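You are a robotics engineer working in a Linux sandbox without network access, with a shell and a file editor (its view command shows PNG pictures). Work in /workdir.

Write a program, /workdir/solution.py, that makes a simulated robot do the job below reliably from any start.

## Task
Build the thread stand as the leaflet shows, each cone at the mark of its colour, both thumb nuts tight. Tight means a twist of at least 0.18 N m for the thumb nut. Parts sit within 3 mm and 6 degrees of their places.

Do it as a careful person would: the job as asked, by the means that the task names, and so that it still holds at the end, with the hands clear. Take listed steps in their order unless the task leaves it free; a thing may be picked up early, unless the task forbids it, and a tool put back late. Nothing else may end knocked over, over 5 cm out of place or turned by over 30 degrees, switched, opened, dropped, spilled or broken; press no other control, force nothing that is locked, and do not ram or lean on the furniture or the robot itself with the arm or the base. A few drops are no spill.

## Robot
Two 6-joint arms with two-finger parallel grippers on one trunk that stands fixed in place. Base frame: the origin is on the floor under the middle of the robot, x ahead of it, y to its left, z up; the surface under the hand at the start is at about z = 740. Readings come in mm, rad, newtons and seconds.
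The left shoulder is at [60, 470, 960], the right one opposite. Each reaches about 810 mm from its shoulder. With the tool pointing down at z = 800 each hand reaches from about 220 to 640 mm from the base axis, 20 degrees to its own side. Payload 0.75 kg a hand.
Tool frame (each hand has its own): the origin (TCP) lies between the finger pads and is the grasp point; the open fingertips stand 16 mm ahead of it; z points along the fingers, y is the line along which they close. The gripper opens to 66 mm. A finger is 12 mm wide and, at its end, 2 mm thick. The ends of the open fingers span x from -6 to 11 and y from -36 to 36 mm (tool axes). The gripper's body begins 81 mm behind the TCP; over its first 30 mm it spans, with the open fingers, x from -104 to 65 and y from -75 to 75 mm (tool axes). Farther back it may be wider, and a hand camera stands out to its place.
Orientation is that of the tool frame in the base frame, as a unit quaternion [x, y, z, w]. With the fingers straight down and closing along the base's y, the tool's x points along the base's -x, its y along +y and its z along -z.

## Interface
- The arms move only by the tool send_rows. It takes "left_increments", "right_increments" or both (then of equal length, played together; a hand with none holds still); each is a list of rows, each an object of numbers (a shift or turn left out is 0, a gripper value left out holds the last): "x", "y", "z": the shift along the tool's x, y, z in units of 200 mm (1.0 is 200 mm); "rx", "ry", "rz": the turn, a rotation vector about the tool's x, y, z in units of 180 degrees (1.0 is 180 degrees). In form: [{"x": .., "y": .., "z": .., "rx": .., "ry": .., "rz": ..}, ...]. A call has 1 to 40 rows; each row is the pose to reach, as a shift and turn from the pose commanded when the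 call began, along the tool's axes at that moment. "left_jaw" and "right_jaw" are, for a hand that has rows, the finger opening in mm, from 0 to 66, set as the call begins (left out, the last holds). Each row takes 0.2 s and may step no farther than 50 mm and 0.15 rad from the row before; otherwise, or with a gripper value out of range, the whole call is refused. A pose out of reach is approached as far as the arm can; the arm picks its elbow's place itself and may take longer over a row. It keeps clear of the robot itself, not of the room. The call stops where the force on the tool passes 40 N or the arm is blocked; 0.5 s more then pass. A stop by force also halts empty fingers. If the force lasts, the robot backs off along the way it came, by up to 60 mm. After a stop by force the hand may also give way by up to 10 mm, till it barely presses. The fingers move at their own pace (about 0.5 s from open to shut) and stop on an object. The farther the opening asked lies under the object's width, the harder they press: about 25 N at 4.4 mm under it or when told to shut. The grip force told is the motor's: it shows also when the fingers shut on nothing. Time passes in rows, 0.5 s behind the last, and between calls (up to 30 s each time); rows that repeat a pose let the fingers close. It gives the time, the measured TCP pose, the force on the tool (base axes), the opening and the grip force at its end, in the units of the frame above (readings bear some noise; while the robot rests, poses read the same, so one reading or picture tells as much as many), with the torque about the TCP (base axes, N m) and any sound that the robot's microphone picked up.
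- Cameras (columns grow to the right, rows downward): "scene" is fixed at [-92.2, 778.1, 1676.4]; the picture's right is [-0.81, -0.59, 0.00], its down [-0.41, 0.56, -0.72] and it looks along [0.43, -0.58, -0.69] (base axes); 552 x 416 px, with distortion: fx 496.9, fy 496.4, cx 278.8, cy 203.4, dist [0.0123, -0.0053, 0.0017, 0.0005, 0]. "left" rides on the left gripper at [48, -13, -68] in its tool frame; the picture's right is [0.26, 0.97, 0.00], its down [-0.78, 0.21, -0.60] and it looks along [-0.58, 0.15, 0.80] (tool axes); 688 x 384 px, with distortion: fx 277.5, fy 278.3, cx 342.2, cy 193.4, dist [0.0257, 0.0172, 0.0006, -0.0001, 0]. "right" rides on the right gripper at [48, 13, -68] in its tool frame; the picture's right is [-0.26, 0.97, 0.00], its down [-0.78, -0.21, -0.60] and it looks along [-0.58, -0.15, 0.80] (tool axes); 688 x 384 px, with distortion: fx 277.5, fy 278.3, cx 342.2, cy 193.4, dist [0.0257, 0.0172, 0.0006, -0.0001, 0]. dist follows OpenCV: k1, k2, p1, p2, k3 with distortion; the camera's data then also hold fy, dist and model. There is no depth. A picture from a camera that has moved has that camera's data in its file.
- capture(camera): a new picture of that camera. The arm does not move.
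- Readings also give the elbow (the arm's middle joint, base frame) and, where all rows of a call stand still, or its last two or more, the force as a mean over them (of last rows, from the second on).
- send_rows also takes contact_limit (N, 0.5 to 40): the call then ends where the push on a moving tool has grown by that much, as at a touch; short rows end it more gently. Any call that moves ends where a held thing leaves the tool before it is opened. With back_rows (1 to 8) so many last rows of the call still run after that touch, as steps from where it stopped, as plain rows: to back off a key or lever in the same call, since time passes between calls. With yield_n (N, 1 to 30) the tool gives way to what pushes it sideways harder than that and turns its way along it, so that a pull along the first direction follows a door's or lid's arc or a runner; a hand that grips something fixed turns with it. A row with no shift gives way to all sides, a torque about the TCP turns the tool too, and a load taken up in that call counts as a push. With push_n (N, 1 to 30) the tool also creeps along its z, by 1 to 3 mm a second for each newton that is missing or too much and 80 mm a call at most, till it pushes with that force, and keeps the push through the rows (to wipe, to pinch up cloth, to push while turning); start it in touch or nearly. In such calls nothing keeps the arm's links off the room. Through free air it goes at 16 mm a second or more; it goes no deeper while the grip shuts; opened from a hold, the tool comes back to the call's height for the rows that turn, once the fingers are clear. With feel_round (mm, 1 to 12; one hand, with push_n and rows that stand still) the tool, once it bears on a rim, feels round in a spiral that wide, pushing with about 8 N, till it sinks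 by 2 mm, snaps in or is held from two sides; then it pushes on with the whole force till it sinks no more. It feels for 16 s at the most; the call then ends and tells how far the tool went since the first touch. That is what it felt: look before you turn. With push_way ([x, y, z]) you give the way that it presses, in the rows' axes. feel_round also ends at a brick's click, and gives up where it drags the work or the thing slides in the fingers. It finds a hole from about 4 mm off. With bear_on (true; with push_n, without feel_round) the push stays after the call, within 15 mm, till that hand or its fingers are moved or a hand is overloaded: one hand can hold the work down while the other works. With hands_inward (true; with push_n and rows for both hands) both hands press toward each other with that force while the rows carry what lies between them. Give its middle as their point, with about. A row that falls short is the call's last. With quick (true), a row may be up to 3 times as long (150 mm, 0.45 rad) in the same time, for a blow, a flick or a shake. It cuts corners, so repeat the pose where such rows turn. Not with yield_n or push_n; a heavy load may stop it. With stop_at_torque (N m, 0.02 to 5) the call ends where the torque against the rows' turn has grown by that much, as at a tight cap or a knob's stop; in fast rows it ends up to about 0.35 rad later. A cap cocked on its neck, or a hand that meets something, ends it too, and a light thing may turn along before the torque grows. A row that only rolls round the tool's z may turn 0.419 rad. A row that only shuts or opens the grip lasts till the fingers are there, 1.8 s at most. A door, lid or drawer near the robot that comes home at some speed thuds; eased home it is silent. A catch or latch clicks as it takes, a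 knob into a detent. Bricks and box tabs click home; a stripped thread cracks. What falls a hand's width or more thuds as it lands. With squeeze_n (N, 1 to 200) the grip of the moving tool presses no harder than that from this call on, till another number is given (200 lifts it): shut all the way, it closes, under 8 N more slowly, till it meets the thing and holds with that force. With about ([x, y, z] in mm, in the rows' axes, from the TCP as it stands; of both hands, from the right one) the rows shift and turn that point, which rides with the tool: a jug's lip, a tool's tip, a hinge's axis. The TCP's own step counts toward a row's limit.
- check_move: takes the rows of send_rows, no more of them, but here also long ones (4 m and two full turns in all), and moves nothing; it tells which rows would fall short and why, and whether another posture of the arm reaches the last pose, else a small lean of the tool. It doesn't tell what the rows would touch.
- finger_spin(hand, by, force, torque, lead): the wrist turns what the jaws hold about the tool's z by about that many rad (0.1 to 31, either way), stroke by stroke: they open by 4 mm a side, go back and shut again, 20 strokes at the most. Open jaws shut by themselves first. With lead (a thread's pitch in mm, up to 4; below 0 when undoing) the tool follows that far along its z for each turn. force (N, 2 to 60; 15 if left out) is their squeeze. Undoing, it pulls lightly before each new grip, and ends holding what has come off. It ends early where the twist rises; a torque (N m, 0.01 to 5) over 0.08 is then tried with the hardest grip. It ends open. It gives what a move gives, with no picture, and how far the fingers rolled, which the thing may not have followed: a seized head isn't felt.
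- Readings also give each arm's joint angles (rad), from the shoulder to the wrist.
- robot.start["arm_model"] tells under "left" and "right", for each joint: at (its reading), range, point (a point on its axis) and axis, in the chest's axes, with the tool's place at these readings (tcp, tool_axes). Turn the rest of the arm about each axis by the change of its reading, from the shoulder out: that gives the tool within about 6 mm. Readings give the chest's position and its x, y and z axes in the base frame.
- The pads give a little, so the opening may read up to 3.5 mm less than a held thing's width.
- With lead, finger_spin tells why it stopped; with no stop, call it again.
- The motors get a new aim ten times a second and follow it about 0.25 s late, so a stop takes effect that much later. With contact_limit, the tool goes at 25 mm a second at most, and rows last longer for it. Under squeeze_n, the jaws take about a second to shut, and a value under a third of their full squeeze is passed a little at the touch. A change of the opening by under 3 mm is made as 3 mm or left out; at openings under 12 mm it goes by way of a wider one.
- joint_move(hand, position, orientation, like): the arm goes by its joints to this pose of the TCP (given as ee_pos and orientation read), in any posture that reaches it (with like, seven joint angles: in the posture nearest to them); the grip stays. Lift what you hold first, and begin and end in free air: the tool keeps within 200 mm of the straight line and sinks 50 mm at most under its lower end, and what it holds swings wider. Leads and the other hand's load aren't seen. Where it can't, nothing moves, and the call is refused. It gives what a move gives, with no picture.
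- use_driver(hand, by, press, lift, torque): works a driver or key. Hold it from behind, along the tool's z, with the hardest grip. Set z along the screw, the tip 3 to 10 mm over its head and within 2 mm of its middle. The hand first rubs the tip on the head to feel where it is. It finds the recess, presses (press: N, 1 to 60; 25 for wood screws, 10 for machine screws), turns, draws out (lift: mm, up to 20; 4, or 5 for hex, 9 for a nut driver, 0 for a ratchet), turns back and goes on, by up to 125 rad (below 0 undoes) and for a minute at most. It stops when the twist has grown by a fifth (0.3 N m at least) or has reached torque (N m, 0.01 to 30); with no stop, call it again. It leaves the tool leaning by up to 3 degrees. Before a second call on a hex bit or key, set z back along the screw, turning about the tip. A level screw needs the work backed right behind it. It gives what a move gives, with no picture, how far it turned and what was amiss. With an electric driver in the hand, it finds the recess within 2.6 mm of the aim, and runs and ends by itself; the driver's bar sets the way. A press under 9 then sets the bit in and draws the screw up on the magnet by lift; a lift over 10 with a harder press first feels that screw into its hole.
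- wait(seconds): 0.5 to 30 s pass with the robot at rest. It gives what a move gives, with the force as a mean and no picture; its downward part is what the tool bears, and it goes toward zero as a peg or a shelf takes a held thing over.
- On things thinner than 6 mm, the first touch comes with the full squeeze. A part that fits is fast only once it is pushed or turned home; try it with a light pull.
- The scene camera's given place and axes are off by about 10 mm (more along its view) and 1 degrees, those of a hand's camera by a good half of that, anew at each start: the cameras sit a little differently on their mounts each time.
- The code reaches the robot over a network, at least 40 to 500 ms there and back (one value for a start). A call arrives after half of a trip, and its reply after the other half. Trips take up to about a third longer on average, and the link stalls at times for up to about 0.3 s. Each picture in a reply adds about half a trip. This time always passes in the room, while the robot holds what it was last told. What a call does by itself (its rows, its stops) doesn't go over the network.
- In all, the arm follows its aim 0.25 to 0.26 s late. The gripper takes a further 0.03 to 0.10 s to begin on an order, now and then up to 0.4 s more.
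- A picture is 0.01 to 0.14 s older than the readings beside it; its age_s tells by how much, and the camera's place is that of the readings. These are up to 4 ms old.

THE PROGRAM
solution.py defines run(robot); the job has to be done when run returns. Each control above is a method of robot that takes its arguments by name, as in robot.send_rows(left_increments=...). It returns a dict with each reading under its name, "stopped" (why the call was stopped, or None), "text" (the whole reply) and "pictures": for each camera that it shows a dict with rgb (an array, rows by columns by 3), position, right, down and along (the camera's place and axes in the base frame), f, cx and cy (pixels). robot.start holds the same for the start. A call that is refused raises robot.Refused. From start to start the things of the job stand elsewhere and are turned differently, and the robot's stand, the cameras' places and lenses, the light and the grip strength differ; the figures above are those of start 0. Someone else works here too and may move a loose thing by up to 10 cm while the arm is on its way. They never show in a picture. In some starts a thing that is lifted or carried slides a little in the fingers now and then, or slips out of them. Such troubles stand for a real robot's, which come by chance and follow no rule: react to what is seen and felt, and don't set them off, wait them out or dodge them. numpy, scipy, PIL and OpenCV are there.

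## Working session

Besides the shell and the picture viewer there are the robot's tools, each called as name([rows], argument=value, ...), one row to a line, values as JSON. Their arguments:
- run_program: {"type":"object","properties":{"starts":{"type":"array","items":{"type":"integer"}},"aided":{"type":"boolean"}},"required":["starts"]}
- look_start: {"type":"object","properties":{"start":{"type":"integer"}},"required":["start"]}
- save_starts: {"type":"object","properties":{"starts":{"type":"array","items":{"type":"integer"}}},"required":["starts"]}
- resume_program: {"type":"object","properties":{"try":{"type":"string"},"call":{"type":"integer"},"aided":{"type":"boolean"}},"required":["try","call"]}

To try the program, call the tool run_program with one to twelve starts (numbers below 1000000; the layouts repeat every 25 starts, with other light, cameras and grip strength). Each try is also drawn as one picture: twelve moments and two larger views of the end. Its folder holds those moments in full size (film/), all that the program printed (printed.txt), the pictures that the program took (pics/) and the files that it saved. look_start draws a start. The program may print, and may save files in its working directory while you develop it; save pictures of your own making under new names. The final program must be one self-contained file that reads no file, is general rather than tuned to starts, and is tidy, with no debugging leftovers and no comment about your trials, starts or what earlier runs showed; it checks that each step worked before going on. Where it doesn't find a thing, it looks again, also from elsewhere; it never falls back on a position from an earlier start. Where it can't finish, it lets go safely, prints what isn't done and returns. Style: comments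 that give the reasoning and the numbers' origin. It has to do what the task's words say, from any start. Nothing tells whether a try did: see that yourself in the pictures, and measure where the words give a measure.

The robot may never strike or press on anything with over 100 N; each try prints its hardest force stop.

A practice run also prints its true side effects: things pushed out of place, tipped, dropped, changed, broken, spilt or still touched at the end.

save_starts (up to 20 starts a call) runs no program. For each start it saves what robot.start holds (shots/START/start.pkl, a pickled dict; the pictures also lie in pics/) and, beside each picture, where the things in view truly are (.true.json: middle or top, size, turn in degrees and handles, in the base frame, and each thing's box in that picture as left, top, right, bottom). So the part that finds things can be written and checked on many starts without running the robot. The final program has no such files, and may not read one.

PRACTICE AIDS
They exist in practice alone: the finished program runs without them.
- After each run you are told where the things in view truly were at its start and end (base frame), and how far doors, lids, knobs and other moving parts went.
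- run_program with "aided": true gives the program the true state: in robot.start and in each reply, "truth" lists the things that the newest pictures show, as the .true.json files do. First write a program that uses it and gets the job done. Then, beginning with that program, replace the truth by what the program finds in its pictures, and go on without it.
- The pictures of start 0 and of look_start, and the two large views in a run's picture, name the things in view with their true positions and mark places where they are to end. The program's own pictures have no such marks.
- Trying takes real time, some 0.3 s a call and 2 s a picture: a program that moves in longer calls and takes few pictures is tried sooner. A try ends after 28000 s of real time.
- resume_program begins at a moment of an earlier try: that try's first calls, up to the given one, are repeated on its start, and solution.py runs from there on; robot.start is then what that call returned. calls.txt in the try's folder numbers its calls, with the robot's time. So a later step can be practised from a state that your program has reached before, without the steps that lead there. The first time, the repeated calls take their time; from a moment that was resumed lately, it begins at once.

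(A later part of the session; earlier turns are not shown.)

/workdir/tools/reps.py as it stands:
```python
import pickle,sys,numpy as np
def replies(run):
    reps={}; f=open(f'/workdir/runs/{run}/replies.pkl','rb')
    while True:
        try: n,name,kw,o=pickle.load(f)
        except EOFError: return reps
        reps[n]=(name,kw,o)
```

```bash
cd /workdir; cat src/b_shapes.py
```

```text
# ----------------------------------------------------------------------------
# Shapes: the edges that a camera can find on a part, and its solid bodies.
# ----------------------------------------------------------------------------

# How a face differs from what lies across its edge, as weights on R, G, B.
# White parts beat the wood most in blue, green ones fall short of it in red.
WHITE = (0.0, 0.2, 0.8)
LIT = (0.33, 0.34, 0.33)
DARK = (-0.45, -0.4, -0.15)
GREEN = (-1.0, 0.0, 0.0)
ANY = (0.0, 0.0, 0.0)       # a change of colour, either way


class Shape:
    """Edges are kept as samples.  Each lies between a main face and a second
    one.  It is an outline where one of them is seen and a crease where both are."""

    def __init__(self):
        self.parts = []         # sampled edges
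        self.flanks = []        # cone flanks, whose outline depends on the view
        self.boxes = []         # (low corner, high corner)
        self.drums = []         # (x, y, z low, z high, r low, r high)

    def add_edge(self, points, tangent, main, second, outline, crease):
        n = len(points)
        looks = [np.full(3, np.nan) if look is None else look for look in (outline, crease)]
        self.parts.append([np.broadcast_to(np.asarray(a, float), (n, 3))
                           for a in (points, tangent, main, second, *looks)])

    def line(self, a, b, main, second, outline, crease=None, step=4.0):
        a, b = np.array(a, float), np.array(b, float)
        n = int(np.clip(round(np.linalg.norm(b - a) / step), 4, 48))
        t = np.linspace(0.5, n - 0.5, n)[:, None] / n * 0.9 + 0.05
        self.add_edge(a + t * (b - a), unit(b - a), unit(np.array(main, float)),
                      unit(np.array(second, float)), outline, crease)

    def ring(self, r, z, main, second, outline, crease=None, at=(0, 0), n=24):
        """A level circle; the faces' normals are given as (outward, upward).
        Each quarter counts as an edge of its own."""
        for a in np.split((np.arange(n) + 0.5) * 2 * np.pi / n, 4):
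            out = np.c_[np.cos(a), np.sin(a), 0 * a]
            self.add_edge(r * out + (*at, z), np.cross(UP, out), unit(main[0] * out + main[1] * UP),
                          unit(second[0] * out + second[1] * UP), outline, crease)

    def frame(self, half_x, half_y, z, up, outline, crease=None, at=(0, 0), hole=False, step=4.0):
        """The four edges of a level face that looks up (1) or down (-1), or of a hole in it."""
        corners = np.array([(1, 1), (-1, 1), (-1, -1), (1, -1), (1, 1)]) * (half_x, half_y)
        for a, b in zip(corners, corners[1:]):
            wall = unit(np.r_[a + b, 0.0]) * (-1 if hole else 1)
            self.line((*(a + at), z), (*(b + at), z), up * UP, wall, outline, crease, step)

    def uprights(self, half_x, half_y, low, high, outline, crease, at=(0, 0), step=4.0):
        for sx, sy in ((1, 1), (-1, 1), (-1, -1), (1, -1)):
            x, y = at[0] + sx * half_x, at[1] + sy * half_y
            self.line((x, y, low), (x, y, high), (sx, 0, 0), (0, sy, 0), outline, crease, step)

    def drum(self, low, high, r_low, r_high, look=None, at=(0, 0), n=6):
        self.drums.append((*at, low, high, r_low, r_high))
        if look is not None:
            self.flanks.append((*at, low, high, r_low, r_high, look, n))

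    def box(self, half_x, half_y, low, high, at=(0, 0)):
        self.boxes.append((np.array([at[0] - half_x, at[1] - half_y, low]),
                           np.array([at[0] + half_x, at[1] + half_y, high])))

    def edges(self, eye):
        """The samples as seen from eye: points, tangents, a direction into the
        face that is seen, its look (NaN if the edge is hidden) and edge numbers."""
        points, tangent, main, second, outline, crease = (np.vstack(a) for a in zip(*self.parts))
        group = np.repeat(np.arange(len(self.parts)), [len(p[0]) for p in self.parts])
        ray = unit(eye - points)
        facing = np.c_[(main * ray).sum(1), (second * ray).sum(1)]
        sees_main, sees_second = (facing > 0.02).T
        # A face seen nearly edge-on puts two edges too close together to tell apart.
        look = np.where((sees_main & sees_second)[:, None], crease, outline)
        look[~(sees_main | sees_second)] = np.nan
        own, other = (np.where(sees_main[:, None], a, b) for a, b in ((main, second), (second, main)))
        into = unit((own * other).sum(1)[:, None] * own - other)
        found = [(points, tangent, into, look, group)]
        for x, y, low, high, r_low, r_high, look, n in self.flanks:
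            slope = (r_high - r_low) / (high - low)
            cosine = (r_low + slope * (eye[2] - low)) / max(np.hypot(eye[0] - x, eye[1] - y), 1e-6)
            z = np.linspace(low, high, 2 * n + 1)[1::2, None]
            for way in (1, -1):
                a = np.arctan2(eye[1] - y, eye[0] - x) + way * np.arccos(np.clip(cosine, -1, 1))
                out = np.array([np.cos(a), np.sin(a), 0])
                found.append(((x, y, 0) + (r_low + slope * (z - low)) * out + z * UP,
                              np.tile(unit(UP + slope * out), (n, 1)), np.tile(-out, (n, 1)),
                              np.tile(look if abs(cosine) < 0.97 else (np.nan,) * 3, (n, 1)),
                              np.full(n, len(self.parts) + len(found))))
        return [np.concatenate(a) for a in zip(*found)]

    def hides(self, eye, points, margin):
        """Whether the body, grown by margin, cuts the lines from eye to points."""
        way = points - eye
        way = np.where(np.abs(way) < 1e-9, 1e-9, way)
        end = 1 - 1.5 / np.linalg.norm(way, axis=1)     # an edge does not hide itself
        hidden = np.zeros(len(points), bool)
        for low, high in self.boxes:
            a, b = (low - margin - eye) / way, (high + margin - eye) / way
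            hidden |= np.maximum(np.minimum(a, b).max(1), 0) < np.minimum(np.maximum(a, b).min(1), end)
        for x, y, low, high, r_low, r_high in self.drums:
            a, b = (low - margin - eye[2]) / way[:, 2], (high + margin - eye[2]) / way[:, 2]
            start, stop = np.maximum(np.minimum(a, b), 0), np.minimum(np.maximum(a, b), end)
            slope = (r_high - r_low) / (high - low)
            r, dr, off = r_low + margin + slope * (eye[2] - low), slope * way[:, 2], eye[:2] - (x, y)
            square = (way[:, :2] ** 2).sum(1) - dr ** 2
            linear = way[:, :2] @ off - r * dr
            nearest = np.clip(-linear / np.where(square > 1e-9, square, 1e-9), start, np.maximum(stop, start))
            inside = [square * t * t + 2 * linear * t + off @ off - r * r < 0 for t in (start, stop, nearest)]
            hidden |= (start < stop) & np.any(inside, 0)
        return hidden

    def distance(self, points):
        """From points (n x 3) to the nearest solid body; below 0 inside it."""
        beyond = [np.maximum(low - points, points - high) for low, high in self.boxes]
        for x, y, low, high, r_low, r_high in self.drums:
            radius = np.interp(points[:, 2], (low, high), (r_low, r_high))
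            slant = (high - low) / np.hypot(high - low, r_high - r_low)
            beyond.append(np.c_[(np.hypot(points[:, 0] - x, points[:, 1] - y) - radius) * slant,
                                np.maximum(low - points[:, 2], points[:, 2] - high)])
        return np.min([np.linalg.norm(np.maximum(b, 0), axis=1) + np.minimum(b.max(1), 0) for b in beyond], 0)

    def corners(self):
        """Points whose convex hull is the shape's."""
        circle = turn(2, np.arange(12) * np.pi / 6)[:, :, 0]
        return np.vstack([list(itertools.product(*zip(low, high))) for low, high in self.boxes]
                         + [r * circle + (x, y, z) for x, y, low, high, r_low, r_high in self.drums
                            for r, z in ((r_low, low), (r_high, high))])


# The parts, measured in calibrated close-ups.  Each stands on z = 0 with its middle
# on the z axis; the foot's and the bar's length lies along y.
SPINDLES = (110.0, 0.0, -110.0)
SOCKETS = (187.0, -187.0)
PLATE_TOP, SOCKET_TOP, SPINDLE_TOP = 14.2, 38.8, 115.0
HUB_TOP, HOLDER_TOP, NUT_TOP = 20.5, 33.8, 18.3
POST_SHOULDER, POST_TOP = 215.0, 237.0
BAR_TOP, REST_TOP, RACK_FLOOR = 7.8, 14.0, 8.0
RACK_SLOTS = (30.0, -30.0)
BENCH_FRONT, MAT_EDGE = -405.0, -355.0      # x and y from the leaflet's lower edge; the mat is the right neighbour's
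TOP, BOTTOM, OUTSIDE, INSIDE = (0, 1), (0, -1), (1, 0), (-1, 0)


def foot_shape():
    s = Shape()
    s.box(57.9, 204.8, 0, PLATE_TOP)
    s.frame(57.9, 204.8, PLATE_TOP, 1, WHITE, WHITE, step=6)
    s.frame(57.9, 204.8, 4.3, -1, WHITE, step=9)
    for y in SPINDLES:
        s.drum(PLATE_TOP, SPINDLE_TOP - 2, 4, 4, ANY, (0, y), n=12)
        s.ring(3.2, SPINDLE_TOP - 1, TOP, OUTSIDE, WHITE, None, (0, y), n=8)
        for way in (1, -1):     # the ends of the colour mark on the front face
            end = y + 22 * way
            s.line((-57.9, end, 6.3), (-57.9, end, 12.2), (-1, 0, 0), (0.1, -way, 0), WHITE, WHITE, step=10)
    for y in SOCKETS:
        s.box(14, 14, PLATE_TOP, SOCKET_TOP - 3, (0, y))
        s.frame(9.5, 9.5, SOCKET_TOP - 2.5, 1, None, LIT, (0, y), hole=True, step=3)
    return s


def dish_shape():
    s = Shape()
    s.drum(0, 3, 52.5, 52.5)
    s.drum(3, HUB_TOP, 10.5, 10.5)
    s.ring(53.7, 7.9, TOP, (1, -0.3), WHITE, WHITE, n=72)
    s.ring(10.5, HUB_TOP, TOP, OUTSIDE, None, LIT)
    s.ring(4.3, HUB_TOP, TOP, INSIDE, LIT, LIT, n=16)
    return s


def holder_shape():
    s = Shape()
    s.drum(0, 12, 14.3, 14.3, DARK, n=3)
    s.drum(12, HOLDER_TOP, 14.1, 10.9, DARK)
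    s.ring(14.1, 0, BOTTOM, OUTSIDE, DARK)
    s.ring(14.1, 12, (1, 0.2), OUTSIDE, DARK)
    s.ring(10.9, HOLDER_TOP, TOP, (1, 0.2), DARK, LIT)
    for z, face in ((0, BOTTOM), (HOLDER_TOP, TOP)):
        s.ring(4.1, z, face, INSIDE, LIT, LIT, n=12)
    return s


def nut_shape():
    s = Shape()
    s.drum(0, 6, 8.1, 8.1)
    s.drum(6, NUT_TOP, 13.8, 13.8, DARK, n=4)
    s.ring(8.1, 0, BOTTOM, OUTSIDE, DARK, n=16)
    s.ring(13.7, 6, BOTTOM, OUTSIDE, DARK)
    s.ring(13.5, NUT_TOP - 0.1, TOP, OUTSIDE, DARK)
    s.ring(12.9, NUT_TOP, TOP, OUTSIDE, None, LIT, n=16)        # inside the chamfer
    for z, face in ((0, BOTTOM), (NUT_TOP, TOP)):
        s.ring(3.15, z, face, INSIDE, LIT, LIT, n=12)
    return s


def post_shape():
    s = Shape()
    s.box(8, 8, 0, POST_SHOULDER)
    s.drum(POST_SHOULDER, POST_TOP - 1, 2.8, 2.8, ANY, n=5)
    for low, high in ((2, 70), (70, 140), (140, POST_SHOULDER)):
        s.uprights(8, 8, low, high, ANY, ANY, step=6)
    s.frame(8, 8, 0, -1, ANY, step=3)
    s.frame(8, 8, POST_SHOULDER, 1, ANY, ANY, step=3)
    return s


def cone_shape():
    s = Shape()
    s.drum(0.3, 32, 46, 25.4, GREEN)
    s.drum(32, 141, 23.4, 23.4, ANY, n=14)
    s.drum(141, 164, 23.4, 14)
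    s.drum(164, 171.5, 13.7, 12.9, ANY, n=3)
    s.drum(171.5, 174, 12.9, 11.3)
    s.ring(46, 0.3, (1, 1), BOTTOM, GREEN, n=48)
    s.ring(14, 164, OUTSIDE, (1, 0.5), None, ANY, n=32)
    s.ring(9.8, 174, TOP, INSIDE, LIT, LIT, n=16)
    return s


def bar_shape():
    s = Shape()
    s.box(12, 201.9, 0, BAR_TOP)
    s.frame(12, 201.9, BAR_TOP, 1, WHITE, WHITE)
    s.frame(12, 201.9, 0, -1, WHITE, step=8)
    for y in SOCKETS:
        s.ring(3.4, BAR_TOP, TOP, INSIDE, WHITE, WHITE, (0, y), n=12)
    for y in SPINDLES:
        s.ring(2, BAR_TOP, TOP, INSIDE, WHITE, WHITE, (0, y), n=8)
    return s


def rack_shape():
    """The black block in which the posts wait."""
    s = Shape()
    s.box(52, 22, 0, RACK_FLOOR)
    s.frame(52, 22, RACK_FLOOR, 1, DARK)
    s.frame(52, 22, 0, -1, DARK)
    for x in RACK_SLOTS:
        s.box(14, 14, RACK_FLOOR, 32, (x, 0))
    return s


def rests_shape():
    """The two black blocks on which the bar waits."""
    s = Shape()
    for y in (70, -70):
        s.box(24, 16, 0, REST_TOP, (0, y))
    return s


SHEET_TOP = turn(1, 28 * DEG) @ (0, 0, 297)     # a leaflet is an A3 sheet that leans back by 28 degrees


def add_easel(s, at=(0, 0)):
    """A leaflet's body, as a stair that rises from the middle of its lower edge."""
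    for x, _, z in np.arange(6)[:, None] / 6 * SHEET_TOP:
        s.box(80 - x / 2, 210, z, z + SHEET_TOP[2] / 6, (at[0] + 82 + x / 2, at[1]))


def leaflet_shape():
    s = Shape()
    face = np.cross(SHEET_TOP, (0, 1, 0))
    s.line((0, -210, 1), (0, 210, 1), face, -UP, WHITE, step=10)
    for y in (210, -210):
        s.line((0, y, 1), SHEET_TOP / 2 + (0, y, 0), face, (40, y, 0), ANY, ANY, step=10)
    add_easel(s)
    return s


def surroundings_shape():
    """What to keep clear of, measured from the middle of the leaflet's lower edge."""
    s = Shape()
    for x, y, top in (((-900, -460), (-2000, 2000), 95),        # the robot's platform
                      ((200, 600), (-2000, 2000), 900),         # the wall
                      ((-265, -115), (385, 540), 30),           # the left neighbour's tray,
                      ((-410, 0), (480, 1500), 40),             # small parts
                      ((-280, 0), (540, 1500), 140),            # and work
                      ((-410, 200), (-1500, -420), 60),         # the right neighbour's parts
                      ((-20, 200), (-1500, -480), 300)):        # and leaflet
        s.box(np.ptp(x) / 2, np.ptp(y) / 2, -200, top, (np.mean(x), np.mean(y)))
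    add_easel(s, (-42, 595))                                    # the left neighbour's leaflet
    return s


def fingers_shape(gap):
    """The fingers' outline in the tool frame, as the hand's camera sees it."""
    s = Shape()
    for way in (1, -1):
        g = way * gap / 2
        s.line((8.1, g, 16), (-1.8, g, 16), (0, -way, 0), (0, 0, 1), DARK, step=1.5)
        s.line((-1.8, g, 16), (-21.9, g + 5.55 * way, -40), (0, -way, 0), (-1, 0, 0.25), DARK, step=2.5)
        s.line((8.1, g + 1.9 * way, 16), (14.4, g + 15.9 * way, -16), (1, 0, 0.25), (0, way, 0.4), DARK, step=1.5)
    return s


def hand_spheres(gap):
    """Spheres (x, y, z, r) that fill the hand, in the tool frame.  The sizes follow the
    task's figures and pictures of one hand by the other."""
    g = gap / 2
    rods = [[(0, 0, -105, 27), (0, 0, -200, 34)],                   # motor and wrist
            [(-45, 0, -115, 14), (-80, 0, -110, 28)],               # bracket with its box
            [(54, -14, -76, 14), (54, 14, -76, 14)],                # camera
            [(-8, -48, -84, 19), (-8, 48, -84, 19)], [(6, -48, -84, 19), (6, 48, -84, 19)]]     # rail
    for way in (1, -1):
        for x in (-13, 10):
            rods.append([(x / 4 + 2, way * (g + 9), -10, 7), (x, way * (g + 17), -45, 12),
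                         (x, way * (g + 22), -72, 15)])
        rods.append([(3, way * (g + 1), 16, 0), (3, way * (g + 4), 2, 0)])    # the tips, as points
    return np.vstack([polyline(rod, max(1, round(np.linalg.norm(np.subtract(*rod[:2])) / 22))) for rod in rods])
```

```bash
cd /workdir; cat src/h_plan.py; cat tools/ckload.py; cat tools/devrun.py
```

```text
# ----------------------------------------------------------------------------
# Planning: grips, free spots, places to look from, and ways between them.
# ----------------------------------------------------------------------------

class Hold:
    """How a kind is gripped: across this width, at one of these heights on its axis and with one of
    these leans (degrees, the best first), reach mm short of the fingertips.  A short part that
    lies against something can also be taken by its two ends, which are length apart."""

    def __init__(self, width, opening, reach, heights, leans, azimuth=0.0, lean_cost=0.1, length=None):
        self.width, self.length, self.opening = width, length, opening
        self.pinch = np.array([3.2, 0.0, 16 - reach])       # the pads' middle line is at x = 3.2
        choices = [(pose(height * UP, leaning(azimuth, lean * DEG)),
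                    abs(height - heights[0]) / 25 + abs(lean - leans[0]) * lean_cost)
                   for height, lean in itertools.product(heights, leans)]
        choices += [(pose(length / 2 * UP, turn(0, way * np.pi / 2)), 1.0) for way in (1, -1) if length]
        self.grips, self.costs = (np.array(column) for column in zip(*choices))
        self.grips = self.grips @ pose(-self.pinch)


# The hand's rail is 67 mm behind the TCP, so over a spindle the hand has to lean.
HOLDS = {DISH: Hold(21, 44, 6, [13], [30, 25, 35, 40, 45, 50]),
         HOLDER: Hold(28, 46, 6, [10], [25, 10, 15, 20, 30, 35, 40, 45, 50]),
         POST: Hold(16, 34, 12, [165, 150, 180], [35, 25, 40, 45, 50, 55, 60]),
         CONE: Hold(46.8, 66, 12, [125], [30, 20, 40, 50]),
         BAR: Hold(24, 44, 7, [4, 6.5, 9], [10, 0, 20, 30], azimuth=np.pi / 2),
         NUT: Hold(27.4, 44, 5, [12], [0, 10, 20, 30, 35, 40, 45, 50])}
# A fallen part is gripped near its centre of mass, with whatever lean its two poses call for.
LEANS = np.arange(-180, 180, 5)
FALLEN_HOLDS = {HOLDER: Hold(28, 46, 6, [10], LEANS, lean_cost=0, length=HOLDER_TOP),
                NUT: Hold(27.4, 44, 5, [12], LEANS, lean_cost=0, length=NUT_TOP),
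                CONE: Hold(46.8, 66, 12, [100, 125, 75, 50], LEANS[::2], lean_cost=0),
                POST: Hold(16, 34, 3, [130, 160, 100, 190, 70, 40], LEANS[::2], lean_cost=0)}

APPROACH = 55.0         # the hand comes and goes along its fingers, this far
NARROW, AMPLE = 4.0, 14.0       # the least clearance at a grip, and what is as good as any
JOINT_MM = np.array([450, 450, 350, 120, 150, 80])      # about how far a radian of each joint moves the hand


def hold_for(part):
    return part.fallen and FALLEN_HOLDS.get(part.kind) or HOLDS[part.kind]


class Move:
    """A part's way to a goal: by which arm, with which tool pose in the part's frame."""

    def __init__(self, score, arm, part, grip, goal):
        self.score, self.arm, self.part, self.grip, self.goal = score, arm, part, grip, goal
        self.hold = hold_for(part)


def best_of(moves):
    return max((move for move in moves if move and move.score > -np.inf), key=lambda move: move.score, default=None)


class Planner(Tracer):
    def __init__(self, robot):
        super().__init__(robot)
        self.setbacks = 0       # since the last step was done; each makes the choices more random

    def distance(self, points, reach, but=()):
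        """From points (n x 3) to the nearest thing but the bench; parts count only within reach."""
        free = SURROUNDINGS.distance(apply(inverse(self.leaflet.pose), points))
        for part in self.parts:
            if part not in but and not (part.lost and part.parent is None):
                local = apply(inverse(part.pose), points)
                near = ((local > part.kind.low - reach) & (local < part.kind.high + reach)).all(1)
                if near.any():
                    free[near] = np.minimum(free[near], part.kind.shape.distance(local[near]))
        return free

    def clearance(self, arm, q, gap, but=(), travelling=False):
        """The arm's least distance to anything, for joint angles (..., 6).  On the
        way its load counts too, and so do the other arm and parts that may be anywhere."""
        centres, radii = arm.spheres(q, gap, travelling)
        points, radii = centres.reshape(-1, 3), np.broadcast_to(radii, centres.shape[:-1]).ravel()
        free = np.minimum(self.distance(points, 70, [*but, arm.load]), points[:, 2] - TABLE_Z) - radii
        if travelling:
            other = self.other(arm)
            others, sizes = other.spheres(other.q, other.gap)
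            free = np.minimum(free, (cdist(points, others) - sizes).min(1) - radii - 15)
            if self.lost():     # going lower than their tops is possible, but dear
                top = TABLE_Z + max(part.kind.high[2] for part in self.lost())
                free = np.minimum(free, np.maximum(points[:, 2] - radii - top, 15))
        else:
            free[radii == 0] *= 3       # the fingertips are placed by sight, and need less room
        return free.reshape(centres.shape[:-1]).min(-1)

    def rate(self, arm, kind, stands, grips, rise, but=()):
        """For parts standing at these poses (n) and these grips (m): the score of the best
        of the part's turns, and that turned grip.  The hand has to come in along its
        fingers and go up by rise, with room and well within its joints' ranges."""
        turned = kind.turns @ grips[:, None]
        T = stands[:, None, None] @ turned
        usable = (T[..., 2, 2] < -0.3) & (np.abs(T[..., 2, 1]) < 0.62)     # from above, closing about level
        usable[usable] = in_range(arm.joints(T[usable]), 0.04)
        scores = np.where(usable, 0.0, -np.inf)
        for index in np.array_split(np.flatnonzero(scores == 0), 1 + (scores == 0).sum() // 300):
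            at = T.reshape(-1, 4, 4)[index]
            q = arm.joints(np.array([at, backed(at, APPROACH / 2), backed(at, APPROACH),
                                     raised(at, rise / 2), raised(at, rise + 12)]))
            room = np.full(len(at), -np.inf)
            possible = in_range(q, 0.04).all(0)
            if possible.any():
                room[possible] = self.clearance(arm, q[:, possible], HOLDS[kind].opening, but).min(0)
            strain = (12 * np.maximum(0.6 - q[..., 2], 0) + 12 * np.maximum(0.45 - q[..., 4], 0)
                      + 1.5 * np.abs(q[..., 3]) + 0.7 * np.abs(q[..., 5])).max(0)
            strain += 8 * at[:, 2, 1] ** 2      # the first finger to touch would push the part up or down
            scores.flat[index] = np.where(room > NARROW, np.minimum(room, AMPLE) - strain, -np.inf)
        scores -= self.random.uniform(0, 1.5 * min(self.setbacks, 4), scores.shape)
        return scores.max(-1), turned[np.arange(len(grips)), scores.argmax(-1)]

    def ways_to_take(self, arm, part):
        """The score and the grip for each way to take the part from where it is."""
        scores, grips = self.rate(arm, part.kind, part.pose[None], hold_for(part).grips, part.lift)
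        return scores[0], grips[0]

    def link(self, arm, part, hold, scores, stands, rise):
        """Given the scores of the ways to hold at one end of a move: for each of these
        poses at its other end, the best score of the whole move and that way's number."""
        usable = np.flatnonzero(scores > -np.inf)
        if not len(usable) or not len(stands):
            return np.full(len(stands), -np.inf), np.zeros(len(stands), int)
        there = self.rate(arm, part.kind, stands, hold.grips[usable], rise, [part])[0]
        both = 0.8 * np.minimum(there, scores[usable]) + 0.1 * (there + scores[usable]) - hold.costs[usable]
        return both.max(1), usable[both.argmax(1)]

    def moves(self, part, stands, rise):
        """For each of these poses, the best single move that takes the part there, or None."""
        found = []
        for arm in self.arms:
            picks, grips = self.ways_to_take(arm, part)
            scores, ways = self.link(arm, part, hold_for(part), picks, stands, rise)
            found.append([Move(score, arm, part, grips[way], stand) for score, way, stand in zip(scores, ways, stands)])
        return [best_of(options) for options in zip(*found)]

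    @contextlib.contextmanager
    def supposing(self, poses):
        """Plans as if the parts in this dict stood at the poses given for them."""
        real = {part: (part.parent, part.local) for part in poses}
        for part, T in poses.items():
            part.parent, part.local = None, T
        yield
        for part in poses:
            part.parent, part.local = real[part]

    def without(self, part):
        return self.supposing({part: raised(part.pose, -500)})

    def spots(self, part, arms, count, tilt=0.0, sway=0.0):
        """Some poses in which the part has room on the bench, within reach of one arm out of each of
        these lists.  Its tilt may be larger by up to sway.  A part on its side may roll, and keeps off the edge."""
        kind = part.kind
        points = apply(self.leaflet.pose, self.random.uniform((BENCH_FRONT, MAT_EDGE, 0), (-20, 400, 0), (9000, 3)))
        points = points[self.distance(points + 2 * UP, 70, [part]) > min(kind.high[:2]) + 5]
        for choice in arms:
            points = points[sum(np.linalg.norm(points - arm.shoulder[:3, 3], axis=1) < 760 for arm in choice)
                            + np.zeros(len(points)) > 0]
        points = points[:1500]
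        yaws, sways = self.random.uniform(0, (2 * np.pi, sway), (len(points), 2)).T
        T = kind.lying(*points.T[:2], yaws, tilt + sways)
        body = apply(T, np.vstack([kind.outline, kind.body]))
        room = self.distance(body.reshape(-1, 3), 30, [part]).reshape(body.shape[:2]).min(1)
        front = apply(inverse(self.leaflet.pose), body)[..., 0].min(1) - BENCH_FRONT
        return T[(room > 9 + kind.high[2] / 40) & (front > (40 if tilt else 10 - 0.4 * kind.radius))][:count]

    def relays(self, part, goals, rise, meanwhile=(), tilt=0.0, sway=0.0):
        """Moves to free spots from which the part can go on to one of these poses, by another
        grip or the other hand, once other parts stand as the dict meanwhile has them."""
        hold = (FALLEN_HOLDS if tilt else HOLDS)[part.kind]
        takers = [arm for arm in self.arms if self.ways_to_take(arm, part)[0].max() > -np.inf]
        with self.supposing(dict(meanwhile)):
            ways = {arm: self.rate(arm, part.kind, goals, hold.grips, rise, [part])[0].max(0) for arm in self.arms}
        givers = [arm for arm in ways if ways[arm].max() > -np.inf]
        spots = self.spots(part, [takers, givers], 200 if tilt else 120, tilt, sway)
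        if not len(spots):
            return []
        resting = part.kind.lying(*apply(spots, [part.kind.middle])[:, 0].T[:2], np.arctan2(-spots[:, 0, 1], spots[:, 1, 1]), tilt)
        with self.supposing(dict(meanwhile)):
            onward = np.max([self.link(arm, part, hold, ways[arm], resting, LIFT)[0] for arm in givers], 0)
        if tilt:        # any new way of lying may help more than none
            onward = np.maximum(onward, self.random.uniform(-25, -15, len(onward)))
        moves = self.moves(part, spots[onward > -np.inf], LIFT)
        waiting = [other.pose[:2, 3] for other in self.known([part]) if other.parent is None]
        for move, score in zip(moves, onward[onward > -np.inf]):
            if move:        # the nearer the better, but the fingers will need room round the other parts too
                crowding = max(0, part.kind.radius + 55 - cdist([move.goal[:2, 3]], waiting).min())
                move.score = min(move.score, score) - np.linalg.norm((move.goal - part.pose)[:2, 3]) / 250 - crowding / 4
        return [move for move in moves if move]

    def vantage(self, arm, points, distance, slant):
        """A free tool pose whose camera has most of these points in plain view, from about
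        this far, looking about slant degrees off the vertical.  None if there is none."""
        count, mount = 1500, arm.camera.local
        R = leaning(self.random.uniform(-np.pi, np.pi, count), self.random.normal(slant - 33, 9, count) * DEG)
        way = unit(R @ mount[:3, :3] @ (0, -0.2, 1) + self.random.normal(0, 0.2, (count, 3)))
        T = pose(np.mean(points, 0) - distance * way - R @ mount[:3, 3], R)
        q = arm.joints(T)
        usable = np.flatnonzero(in_range(q, 0.12) & (np.abs(q[:, 3]) < 1.2))[:150]
        usable = usable[self.clearance(arm, q[usable], FULL_GAP, travelling=True) > 22] if len(usable) else usable
        fringe = (np.asarray(points)[:, None] + 0.06 * distance * np.vstack([np.eye(3)[:2], -np.eye(3)[:2], [0, 0, 0]])).reshape(-1, 3)
        scores = [Shot(arm, q[k], self.other(arm), self.open_view[arm]).plain(fringe, self.known()).mean()
                  - abs(np.arccos(-way[k, 2]) / DEG - slant) / 150 - np.abs(q[k] - arm.q).max() / 30 for k in usable]
        if not len(usable) or max(scores) < 0.15:
            return None
        earlier = [unit(np.mean(points, 0) - shot.camera[:3, 3]) for shot in self.trail]    # a search needs new sides
        novelty = cdist(way[usable], earlier + [UP]).min(1).clip(0, 0.7)
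        return T[usable[np.argmax(np.array(scores) * (0.5 + novelty))]]

    def stepping_stones(self, arm, goal, count=900):
        """Joint angles between which a way from the arm to the goal may lead: random ones,
        mostly higher and nearer the shoulder, and those straight up or back from either end."""
        T = arm.tool(arm.q + np.clip(self.random.uniform(-0.25, 1.25, (count, 1)), 0, 1) * (goal - arm.q))
        scale, home = self.random.uniform(15, 150, (count, 1)), unit((arm.shoulder - T)[:, :3, 3] * (1, 1, 0))
        T = shifted(T, scale * (0.8 * self.random.standard_normal((count, 3)) + 0.5 * home + UP))
        T[:, :3, :3] = turn(2, self.random.normal(0, scale[:, 0] / 300)) @ T[:, :3, :3]
        steps = np.array([20, 45, 80, 130, 200, 270, 340])
        ends = [away(arm.tool(end), steps) for away in (raised, backed) for end in (arm.q, goal)]
        q = arm.joints(np.vstack(ends + [T]))
        return q[in_range(q, 0.05)][:400]

    def route(self, arm, goal, rounds=2):
        """Joint angles row by row from the arm to the goal.  A lazy roadmap: the cheapest way
        over the stones is checked, and costs more the closer it passes to anything."""
        nodes = np.vstack([arm.q, goal, self.stepping_stones(arm, goal)])
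        room = self.clearance(arm, nodes, arm.gap, travelling=True)
        nodes, room = (a[(room > 14) | (np.arange(len(room)) < 2)] for a in (nodes, room))
        lengths, roomy, checked = cdist(nodes * JOINT_MM, nodes * JOINT_MM), np.clip(room, 10, 90), {}
        costs = lengths + 60 + lengths ** 2 / (roomy + roomy[:, None])      # until checked, long tight legs are suspect

        def along(a, b):
            return np.linspace(nodes[a], nodes[b], int(lengths[a, b] / 10) + 2)

        def check(a, b):
            free = self.clearance(arm, along(a, b), arm.gap, travelling=True)
            gone = np.linspace(0, lengths[a, b], len(free))
            floor = np.minimum(11, np.minimum(room[a] + 0.15 * gone, room[b] + 0.15 * gone[::-1]) - 1.5)
            costs[a, b] = costs[b, a] = (np.inf if (free < floor).any()
                                         else lengths[a, b] + 60 + 1.5 * np.maximum(32 - free, 0).sum())
            checked[a, b], checked[b, a] = free, free[::-1]

        for _ in range(700):
            total, before = dijkstra(costs, indices=0, return_predecessors=True)
            if total[1] == np.inf:
                break
            way = [1]
            while way[0]:
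                way.insert(0, before[way[0]])
            legs = list(zip(way, way[1:]))
            if all(leg in checked for leg in legs):
                if all(leg in checked for leg in itertools.combinations(way, 2)):
                    return np.vstack([paced(along(a, b), lengths[a, b], checked[a, b]) for a, b in legs])
                legs = itertools.combinations(way, 2)       # a free way: now try its short cuts
            for leg in set(legs) - set(checked):
                check(*leg)
        if rounds > 1:
            return self.route(arm, goal, rounds - 1)
        raise Trouble(f"the {arm.side} arm finds no free way")


def paced(line, length, room):
    """Rows along a straight line of joint angles: slower where there is little room,
    and starting and ending gently, since the arm lags and would cut the corner."""
    marks, done, rows = np.linspace(0, length, len(line)), 0.0, []
    while done < length:
        near = room[np.abs(marks - done - 15) < 45].min()
        done += min(np.clip(near, 12, 42), 12 + 0.8 * done, 6 + 0.55 * (length - done))
        rows.append(line[0] + (line[-1] - line[0]) * min(done / length, 1))
    return np.array(rows + [line[-1]])
import glob,pickle,sys,time,json,os
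for f in sorted(glob.glob('/workdir/src/[a-z]_*.py')): exec(open(f).read())
exec(open('/workdir/tools/devlib.py').read())
def restore(path,robot=None):
    kinds={k.name:k for k in globals().values() if isinstance(k,Kind)}
    class U(pickle.Unpickler):
        def persistent_load(_,i): return kinds[i[1]] if i[0]=='kind' else robot if i[0]=='robot' else globals()[i[1]]
    return U(open(path,'rb')).load()
exec(open('/workdir/tools/reps.py').read())
_RC={}
def load_shot(run,n,w=None):
    """the world just before look n, and that shot"""
    if run not in _RC:
        reps=replies(run); pics=[p for p in sorted(glob.glob(f'/workdir/runs/{run}/pics/*.png'),key=lambda p:int(os.path.basename(p).split('_')[0])) if not os.path.basename(p).startswith('000')]
        _RC[run]=reps,dict(zip([k for k in sorted(reps) if reps[k][0]=='capture'],pics))
    reps,pics=_RC[run]; w0=restore(f'/workdir/runs/{run}/lk/{n:04d}.pkl'); side=reps[n][1]['camera']; arm=getattr(w0,side)
    pic=dict(reps[n][2]['pictures'][side]); pic['rgb']=cv2.imread(pics[n])[:,:,::-1]
    sh=Shot(arm,arm.q,w0.other(arm),View(pic)); sh.mask_fingers(); sh.n=n; sh.truth=reps[n][2].get('truth')
    if w: sh.arm=getattr(w,side)
    return w or w0,sh


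# ============================ development wrapper ============================
exec(open('/workdir/tools/devlib.py').read())
import os, traceback
_LOG=open('log.txt','w',buffering=1)
def say(*a): print(*a,file=_LOG)
class _Rec:
    def __init__(s,r,n=0): s._r=r; s.start=r.start; s.Refused=r.Refused; s.n=n; s.last=r.start; s.t=0; s.f=open('replies.pkl','wb'); s.truth={}; s.seen=[]; s._save('start',{},r.start)
    def _save(s,name,kw,o):
        pickle.dump((s.n,name,kw,{k:({c:{a:b for a,b in p.items() if a!='rgb'} for c,p in v.items()} if k=='pictures' else v) for k,v in o.items()}),s.f); s.f.flush()
    def __getattr__(s,name):
        if name.startswith('_'): raise AttributeError(name)
        f=getattr(s._r,name)
        def g(**kw):
            o=f(**kw); s.n+=1; s.t=o.get('time_s',s.t); s._save(name,kw,o)
            if name=='capture':
                s.truth=o.get('truth') or []; s.seen=s.truth+[t for t in s.seen if all(u['name']!=t['name'] or np.linalg.norm(np.subtract(u['centre'],t['centre']))>25 for u in s.truth)][:25]
            else: s.last=o
            extra=[l for l in o['text'].split('\n') if not l.startswith(('time_s','left_','right_','chest','left joints','right joints','taken'))]
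            if extra or o['stopped']: say(f'   #{s.n} {name}:',o['stopped'],extra)
            return o
        return g
    def __getstate__(s): return {}
def _wrap(cls,name,before=None,after=None):
    f=getattr(cls,name)
    def g(self,*a,**k):
        c=before(self,*a,**k) if before else None
        r=f(self,*a,**k)
        if after: after(self,r,c,*a,**k)
        return r
    setattr(cls,name,g)
def _tag(): return f'#{_R.n} t{_R.t:.0f}'
def _glide(arm,r,c,goal,step=8,**k):
    pt=arm.load.local[:3,3] if arm.load else np.zeros(3); m=arm.miss(goal,pt); z=apply(goal,pt)[2]
    say(f'   {_tag()} {arm.side[0]} glide z{z-740:.1f} miss {m} rot {untwist(inverse(goal)@arm.pose)[3:]/DEG} F {arm.force} g{arm.gap} lag {((arm.q-arm.aim)*1000).round().astype(int)}',r or '')
_wrap(Arm,'glide',after=_glide)
def _follow_b(arm,path,free=True,hold=0):
    if len(path)==1 and hold: return arm.q.copy(),path[0]-arm.q
def _follow(arm,r,c,path,free=True,hold=0):
    if c and _INTAP: say(f'      trim asked {(c[1]*1000).round(1)} got {((arm.q-c[0])*1000).round(1)}')
    if _INTIGHT and not free: say(f'      turn n{len(path)} T {arm.torque[2]:.2f} F {arm.force} g{arm.gap}')
_INTAP=[]; _INTIGHT=[]
_wrap(Arm,'follow',before=_follow_b,after=_follow)
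def _tap(arm,r,c,goal,point,within): _INTAP.clear(); say(f'   {_tag()} TAP beside {r} ended {arm.miss(goal,point)} F {arm.force}')
_wrap(Arm,'tap',before=lambda *a:_INTAP.append(1),after=_tap)
_wrap(Hunt,'failed',before=lambda s,o: say('   FAILED',np.array(o).ravel()))
_wrap(Handler,'tighten',before=lambda s,n:(_INTIGHT.append(1),say(f'{_tag()} TIGHTEN')),after=lambda *a:_INTIGHT.clear())
_wrap(Handler,'stroke',after=lambda s,r,c,*a: say('   stroke',len(r),'lean',180-tilt_of(r[0])/DEG))
def _seated(s,r,c,place):
    off=inverse(place.pose)@place.part.pose; m=place.kind.high[2]/2*UP; say(f'{_tag()} SEATED {place.name} {r} off {apply(off,m)-m} tilt {tilt_of(off)/DEG:.1f}')
_wrap(Job,'seated',after=_seated)
_wrap(Job,'cone_for',after=lambda s,r,c,place: say('   COLOURS marks',[s.foot.colour(k) for k in range(3)],'cones',[c.colour() for c in s.of(CONE)],'chosen',r.colour()))
_wrap(World,'lose',before=lambda s,p: say('   LOSE',p.kind.name))
_wrap(Job,'withdraw',before=lambda s,arm: arm is s.left and (_INTAP.clear(),_INTIGHT.clear(),say(f'{_tag()} SETBACK',sys.exc_info()[1])))
_wrap(Arm,'set_jaw',after=lambda arm,r,c,*a,**k: say(f'   {_tag()} {arm.side[0]} jaw {a} -> {arm.gap} f{arm.grip_force} F {arm.force}'))
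_wrap(Handler,'travel',before=lambda s,*a,**k:(time.process_time(),_R.t),after=lambda s,r,c,arm,T,*a,**k: say(f'  {_tag()} {arm.side[0]} travel {T[:3,3].round()} miss {arm.miss(T,np.zeros(3))} cpu {time.process_time()-c[0]:.1f} dur {_R.t-c[1]:.1f}'))
_wrap(Handler,'pick',before=lambda s,m,*a,**k: say(f'{_tag()} PICK {m.part.kind.name} at {m.part.pose[:3,3].round()} by {m.arm.side} lean {180-tilt_of(m.part.pose@m.grip)/DEG:.0f} score {m.score:.1f}'))
_wrap(Handler,'put',before=lambda s,arm,place,*a,**k: say(f'{_tag()} PUT {place.name} at {place.pose[:3,3].round()}'))
def _shoot(s,shot,c,*a,**k): shot.n=_R.n; shot.rejected={}; _SHOTS.append(shot)
_SHOTS=[]
_wrap(World,'shoot',after=_shoot)
def _measure(shot,fit,c,kind,*a):
    shot.lastfit=fit
_wrap(Shot,'measure',after=_measure)
def _match(s,r,c,shot,part):
    if not r and getattr(shot,'lastfit',None): shot.rejected[part]=shot.lastfit
_wrap(World,'match',after=_match)
def _flush():
    os.makedirs('ov',exist_ok=True)
    for sh in _SHOTS: cv2.imwrite(f'ov/{sh.n:04d}.jpg',overlay(sh),[cv2.IMWRITE_JPEG_QUALITY,92])
    _SHOTS.clear()
def _look_b(s,arm,*a,**k): return {p:(p.local.copy(),p.pose) for p in s.parts},time.process_time()
def _look(s,shot,c,arm,*a,**k):
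    t=''
    for p in s.parts:
        d=untwist(inverse(c[0][p][0])@p.local); f=shot.fits.get(p)
        if p is arm.load or p is s.foot and f or np.abs(d[:3]).max()>.7 or p in shot.missed:
            g=f or shot.rejected.get(p)
            t+=f' {p.kind.name[:5]}'+('*' if p is arm.load else '')+(f'[{100*g.support:.0f}/{g.amount:.0f}]' if g else '')+('MISS' if p in shot.missed else '')+('LOST' if p.lost else '')+(f'{d[:3].round(1)}{(d[3:]/DEG).round(1)}' if np.abs(d[:3]).max()>.15 else '')
    say(f'  {_tag()} {arm.side[0]} look cpu {time.process_time()-c[1]:.1f}:{t}'); _flush()
_wrap(World,'look',before=_look_b,after=_look)
def _survey(s,*a,**k):
    _flush(); say('leaflet',s.leaflet.pose[:3,3],'zeros',[(a.zeros*1000).round() for a in s.arms])
    st=int(os.getcwd().split('start')[-1])%25
    if st<20: report(s,truth_of(st),say)
_wrap(Handler,'survey',after=_survey)
def _near(p):
    c=[t for t in _R.seen if NAMES.get(t['name']) is p.kind]; m=apply(p.pose,p.kind.middle)
    t=min(c,key=lambda t:np.linalg.norm(t['centre']-m),default=None)
    return f"belief {m.round()} tilt {tilt_of(p.pose)/DEG:.0f} truth "+(f"{t['centre']} tilt {t['tilt']}" if t else '-')
_wrap(Tracer,'recover',after=lambda s,r,c,p,T: say(f'{_tag()} RECOVER {p.kind.name} {_near(p)}'))
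_wrap(Tracer,'trace',before=lambda s:time.process_time(),after=lambda s,r,c: (r or s.lost()) and say(f'  {_tag()} trace cpu {time.process_time()-c:.1f} hints',[h.mean(0).round().tolist() for h in r[:3]]))
_wrap(Tracer,'bear_out',after=lambda s,r,c,k,T: r[0]>.3 and say(f'     bear {r[0]:.2f} {apply(r[1],k.middle).round()} tilt {tilt_of(r[1])/DEG:.0f}'))
_wrap(Job,'next_move',before=lambda s,p:time.process_time(),after=lambda s,r,c,p: r and say(f'  plan cpu {time.process_time()-c:.1f} {r[0].part.kind.name} {_near(r[0].part)} -> {r[1].name} {r[1].pose[:3,3].round()} tilt {tilt_of(r[1].pose)/DEG:.0f}'))
def _dump(s,path):
    os.makedirs(os.path.dirname(path),exist_ok=True)
    class P(pickle.Pickler):
        def persistent_id(_,o): return ('kind',o.name) if isinstance(o,Kind) else ('robot',) if isinstance(o,_Rec) else ('class',o.__name__) if isinstance(o,type) and globals().get(o.__name__) is o else None
    keep=s.open_view
    if path[0]=='l': s.open_view={}
    P(open(path,'wb')).dump(s); s.open_view=keep
def _checkpoint(s,*a,**k): _dump(s,f'ck/{_R.n:04d}.pkl'); say(f'== checkpoint {_R.n}')
_wrap(World,'look',before=lambda s,arm,*a,**k:_dump(s,f'lk/{_R.n+1:04d}.pkl'))
_wrap(Job,'advance',before=_checkpoint)
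def _restore(path,robot):
    kinds={k.name:k for k in globals().values() if isinstance(k,Kind)}
    class U(pickle.Unpickler):
        def persistent_load(_,i): return kinds[i[1]] if i[0]=='kind' else robot if i[0]=='robot' else globals()[i[1]]
    return U(open(path,'rb')).load()
_plain_run=run
def run(robot):
    global _R
    st=os.getcwd().split('start')[-1]; cfg=json.load(open('/workdir/resume.json')).get(st) if os.path.exists('/workdir/resume.json') and 'arm_model' not in robot.start or robot.start.get('time_s',1)>0 else None
    _R=_Rec(robot,cfg[1] if cfg else 0); t0=time.time()
    try:
        if cfg:
            job=_restore(f'/workdir/runs/{cfg[0]}/ck/{cfg[1]:04d}.pkl',_R)
            if os.path.exists('/workdir/tools/hook.py'): exec(open('/workdir/tools/hook.py').read(),globals()); hook(job)
            else: job.build()
        else: _plain_run(_R)
    except BaseException:
        say(traceback.format_exc()); print(traceback.format_exc()[-300:])
    _flush(); print(f'calls {_R.n} sim {_R.t:.0f} real {time.time()-t0:.0f} cpu {time.process_time():.0f}')
```

```bash
cd /workdir; ls runs | tail -14; grep -n "SETBACK\|PICK\|PUT\|SEATED\|LOSE\|RECOVER" runs/020_start16/log.txt | head -70; sed -n 1,40p runs/020_start16/log.txt | cut -c1-220
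```

```text
018_start5
019_start0
020_start0
020_start10
020_start11
020_start12
020_start13
020_start16
020_start3
020_start4
020_start5
020_start7
020_start8
020_start9
16:#21 t38 PICK dish at [ 471. -227.  740.] by right lean 30 score 12.0
28:#31 t69 PUT the middle dish at [423.  89. 756.]
30:   LOSE holder
31:   LOSE thumb nut
172:#153 t194 SETBACK the dish does not go on
176:#155 t196 PUT the middle dish at [424.  89. 756.]
289:#248 t289 SETBACK the dish does not go on
293:#250 t290 PUT a free spot at [568. -15. 740.]
301:#257 t304 SETBACK the dish does not go down
305:#259 t305 PUT a free spot at [574. -22. 740.]
313:#266 t316 SETBACK the dish does not go down
317:#268 t317 PUT a free spot at [562.  -8. 740.]
325:#275 t328 SETBACK the dish does not go down
329:#277 t329 PUT a free spot at [559.  -7. 740.]
337:#284 t339 SETBACK the dish does not go down
341:#286 t341 PUT a free spot at [546.  22. 740.]
358:#299 t372 RECOVER holder belief [598.  74. 757.] tilt 0 truth [603.0, 77.0, 757.0] tilt 0
379:#309 t430 PICK dish at [ 327. -242.  740.] by right lean 30 score 11.6
393:#322 t468 PUT the middle dish at [423.  88. 756.]
528:#438 t590 SETBACK the dish does not go on
532:#440 t592 PUT the middle dish at [423.  87. 756.]
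660:#549 t700 SETBACK the dish does not go on
664:#551 t702 PUT a free spot at [ 378. -188.  740.]
701:#577 t825 PICK dish at [548.  25. 740.] by left lean 30 score 12.8
705:#580 t846 SETBACK the dish has been moved
733:#596 t956 PICK dish at [ 376. -178.  740.] by right lean 30 score 11.1
737:#600 t974 SETBACK the dish has been moved
== checkpoint 0
  #2 t4 r travel [ 250. -400. 1040.] miss [ 0.1 -0.2  0.2] cpu 0.2 dur 4.3
  #4 t10 l travel [ 300.  200. 1080.] miss [0.6 0.2 2.3] cpu 0.2 dur 5.5
  #6 t13 l travel [ 420.  140. 1060.] miss [ 1.   0.6 -0.6] cpu 0.1 dur 2.8
  #8 t16 l travel [ 440.  420. 1070.] miss [0.5 0.2 2.8] cpu 0.1 dur 3.6
  #10 t19 l travel [ 270.  450. 1080.] miss [ 0.9  0.9 -0.6] cpu 0.1 dur 2.6
  #12 t22 l travel [ 250.  560. 1060.] miss [-0.1 -0.2  0.1] cpu 0.1 dur 2.7
  #13 t27 r travel [ 400. -100. 1040.] miss [-0.6  1.4 -1.1] cpu 0.2 dur 5.6
  #15 t30 r travel [ 270.  -40. 1080.] miss [-1.8 -0.1 -1.8] cpu 0.1 dur 2.5
  #17 t33 r travel [ 400. -220. 1050.] miss [ 0.5 -0.6  3.9] cpu 0.1 dur 3.2
  #19 t35 r travel [ 270. -260. 1060.] miss [-0.8 -1.3 -0.8] cpu 0.1 dur 2.4
  #21 t38 r travel [ 250. -400. 1040.] miss [ 0.6 -0.3 -0.1] cpu 0.1 dur 2.7
leaflet [643.04 105.65 740.  ] zeros [array([-5.,  2.,  8.,  9., 35.,  3.]), array([ 17.,   4.,  -3., -35., -18., -33.])]
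 foot:-5.8,7.4 cone:-5.2,7.9 cone:-5.3,8.2 cone:-4.6,7.8 post:-6.7,7.9 post:-0.9,4.7 bar:-5.9,-10.3 dish:-4.2,-9.8 dish:-4.3,-7.4 dish:-4.1,-8.4 hold:-6.1,7.8 hold:-3.7,-7.5 hold:-5.6,6.5 thum:-5.5,7.2 thum:-3.8,-8.0
  plan cpu 0.3 dish belief [ 471. -227.  750.] tilt 0 truth [475.0, -219.0, 750.0] tilt 0 -> the middle dish [423.  89. 756.] tilt 0
#21 t38 PICK dish at [ 471. -227.  740.] by right lean 30 score 12.0
   #22 t55 r jaw (44,) -> 44.0 f0.0 F [ 0.7  1.1 -0.1]
  #23 t61 r travel [ 479. -199.  811.] miss [-0.81  0.88  1.84] cpu 0.4 dur 6.2
  #24 t61 r look cpu 0.2:
   #25 t63 r glide z39.1 miss [0.43 0.15 2.09] rot [-0.12  0.16  0.24] F [ 5.6  4.  -2.2] g44.0 lag [ 3 47  1  7  3 -1] 
  #26 t63 r look cpu 0.1:
   #27 t65 r glide z27.6 miss [ 1.28 -0.91  1.24] rot [-0.31  0.03  0.18] F [ 3.8  3.1 -0.7] g44.0 lag [ 2 33  2  3  0 -1] 
   #28 t66 r glide z23.3 miss [-0.83  0.57  0.07] rot [0.21 0.31 0.08] F [1.6 1.4 1. ] g44.0 lag [ 3  3  6  4 -2 -1] 
   #29 t67 r jaw (0,) -> 20.5 f32.9 F [2.7 1.1 4.4]
   #30 t69 r glide z25.0 miss [-0.81 -1.58 -1.68] rot [ 0.35 -0.33 -0.08] F [ 2.1  1.6 -2.2] g20.5 lag [ 1 54  1  6 -3  0] 
  #31 t69 r look cpu 0.2: dish*[79/22][-0.1 -0.2  0.1][0. 0. 0.]
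== checkpoint 31
#31 t69 PUT the middle dish at [423.  89. 756.]
  #33 t77 r travel [422.  87. 900.] miss [-1.2   1.23 -1.09] cpu 0.2 dur 7.8
   LOSE holder
   LOSE thumb nut
  #34 t77 r look cpu 0.5: cone[49/11][-1.7 -5.8 -0. ][-0.  0. -0.] dish*[71/21] holdeMISSLOST thumb[13/9]MISSLOST[ 0.2  0.  -0. ][ 0. -0.  0.]
   #35 t79 r glide z124.0 miss [0.59 1.11 3.75] rot [-0.22 -0.08  0.08] F [ 4.5  6.9 -0.1] g20.5 lag [  2  58 -19  -1  23   8] 
      trim asked [-0.2  0.   0.   0.   3.4  0. ] got [-1.5 -5.  24.  -0.3 -4.3 -3.1]
      trim asked [  1.5   0.  -15.    0.    0.    0. ] got [  0.7   2.5 -24.4   0.9   3.9  -5.3]
      trim asked [0.6 7.8 0.  0.  4.  0. ] got [ 1.3  5.1  5.9 -0.8  7.3  1.6]
      trim asked [-0.5  0.  -8.8  0.   0.   0. ] got [ -0.2  10.  -28.   -1.9  11.2   2.4]
      trim asked [-0.   0.   0.   0.   5.7  0. ] got [-0.9 -0.  13.7  0.7  0.5 -1.4]
      trim asked [ 0.8  0.  -7.3  0.   0.   0. ] got [-0.5 -1.9 -4.2  4.5  4.1 -2.6]
      trim asked [ 0.1  0.   0.   0.  -7.1  0. ] got [  1.6   1.5  -6.8  -2.7 -12.4   2. ]
```

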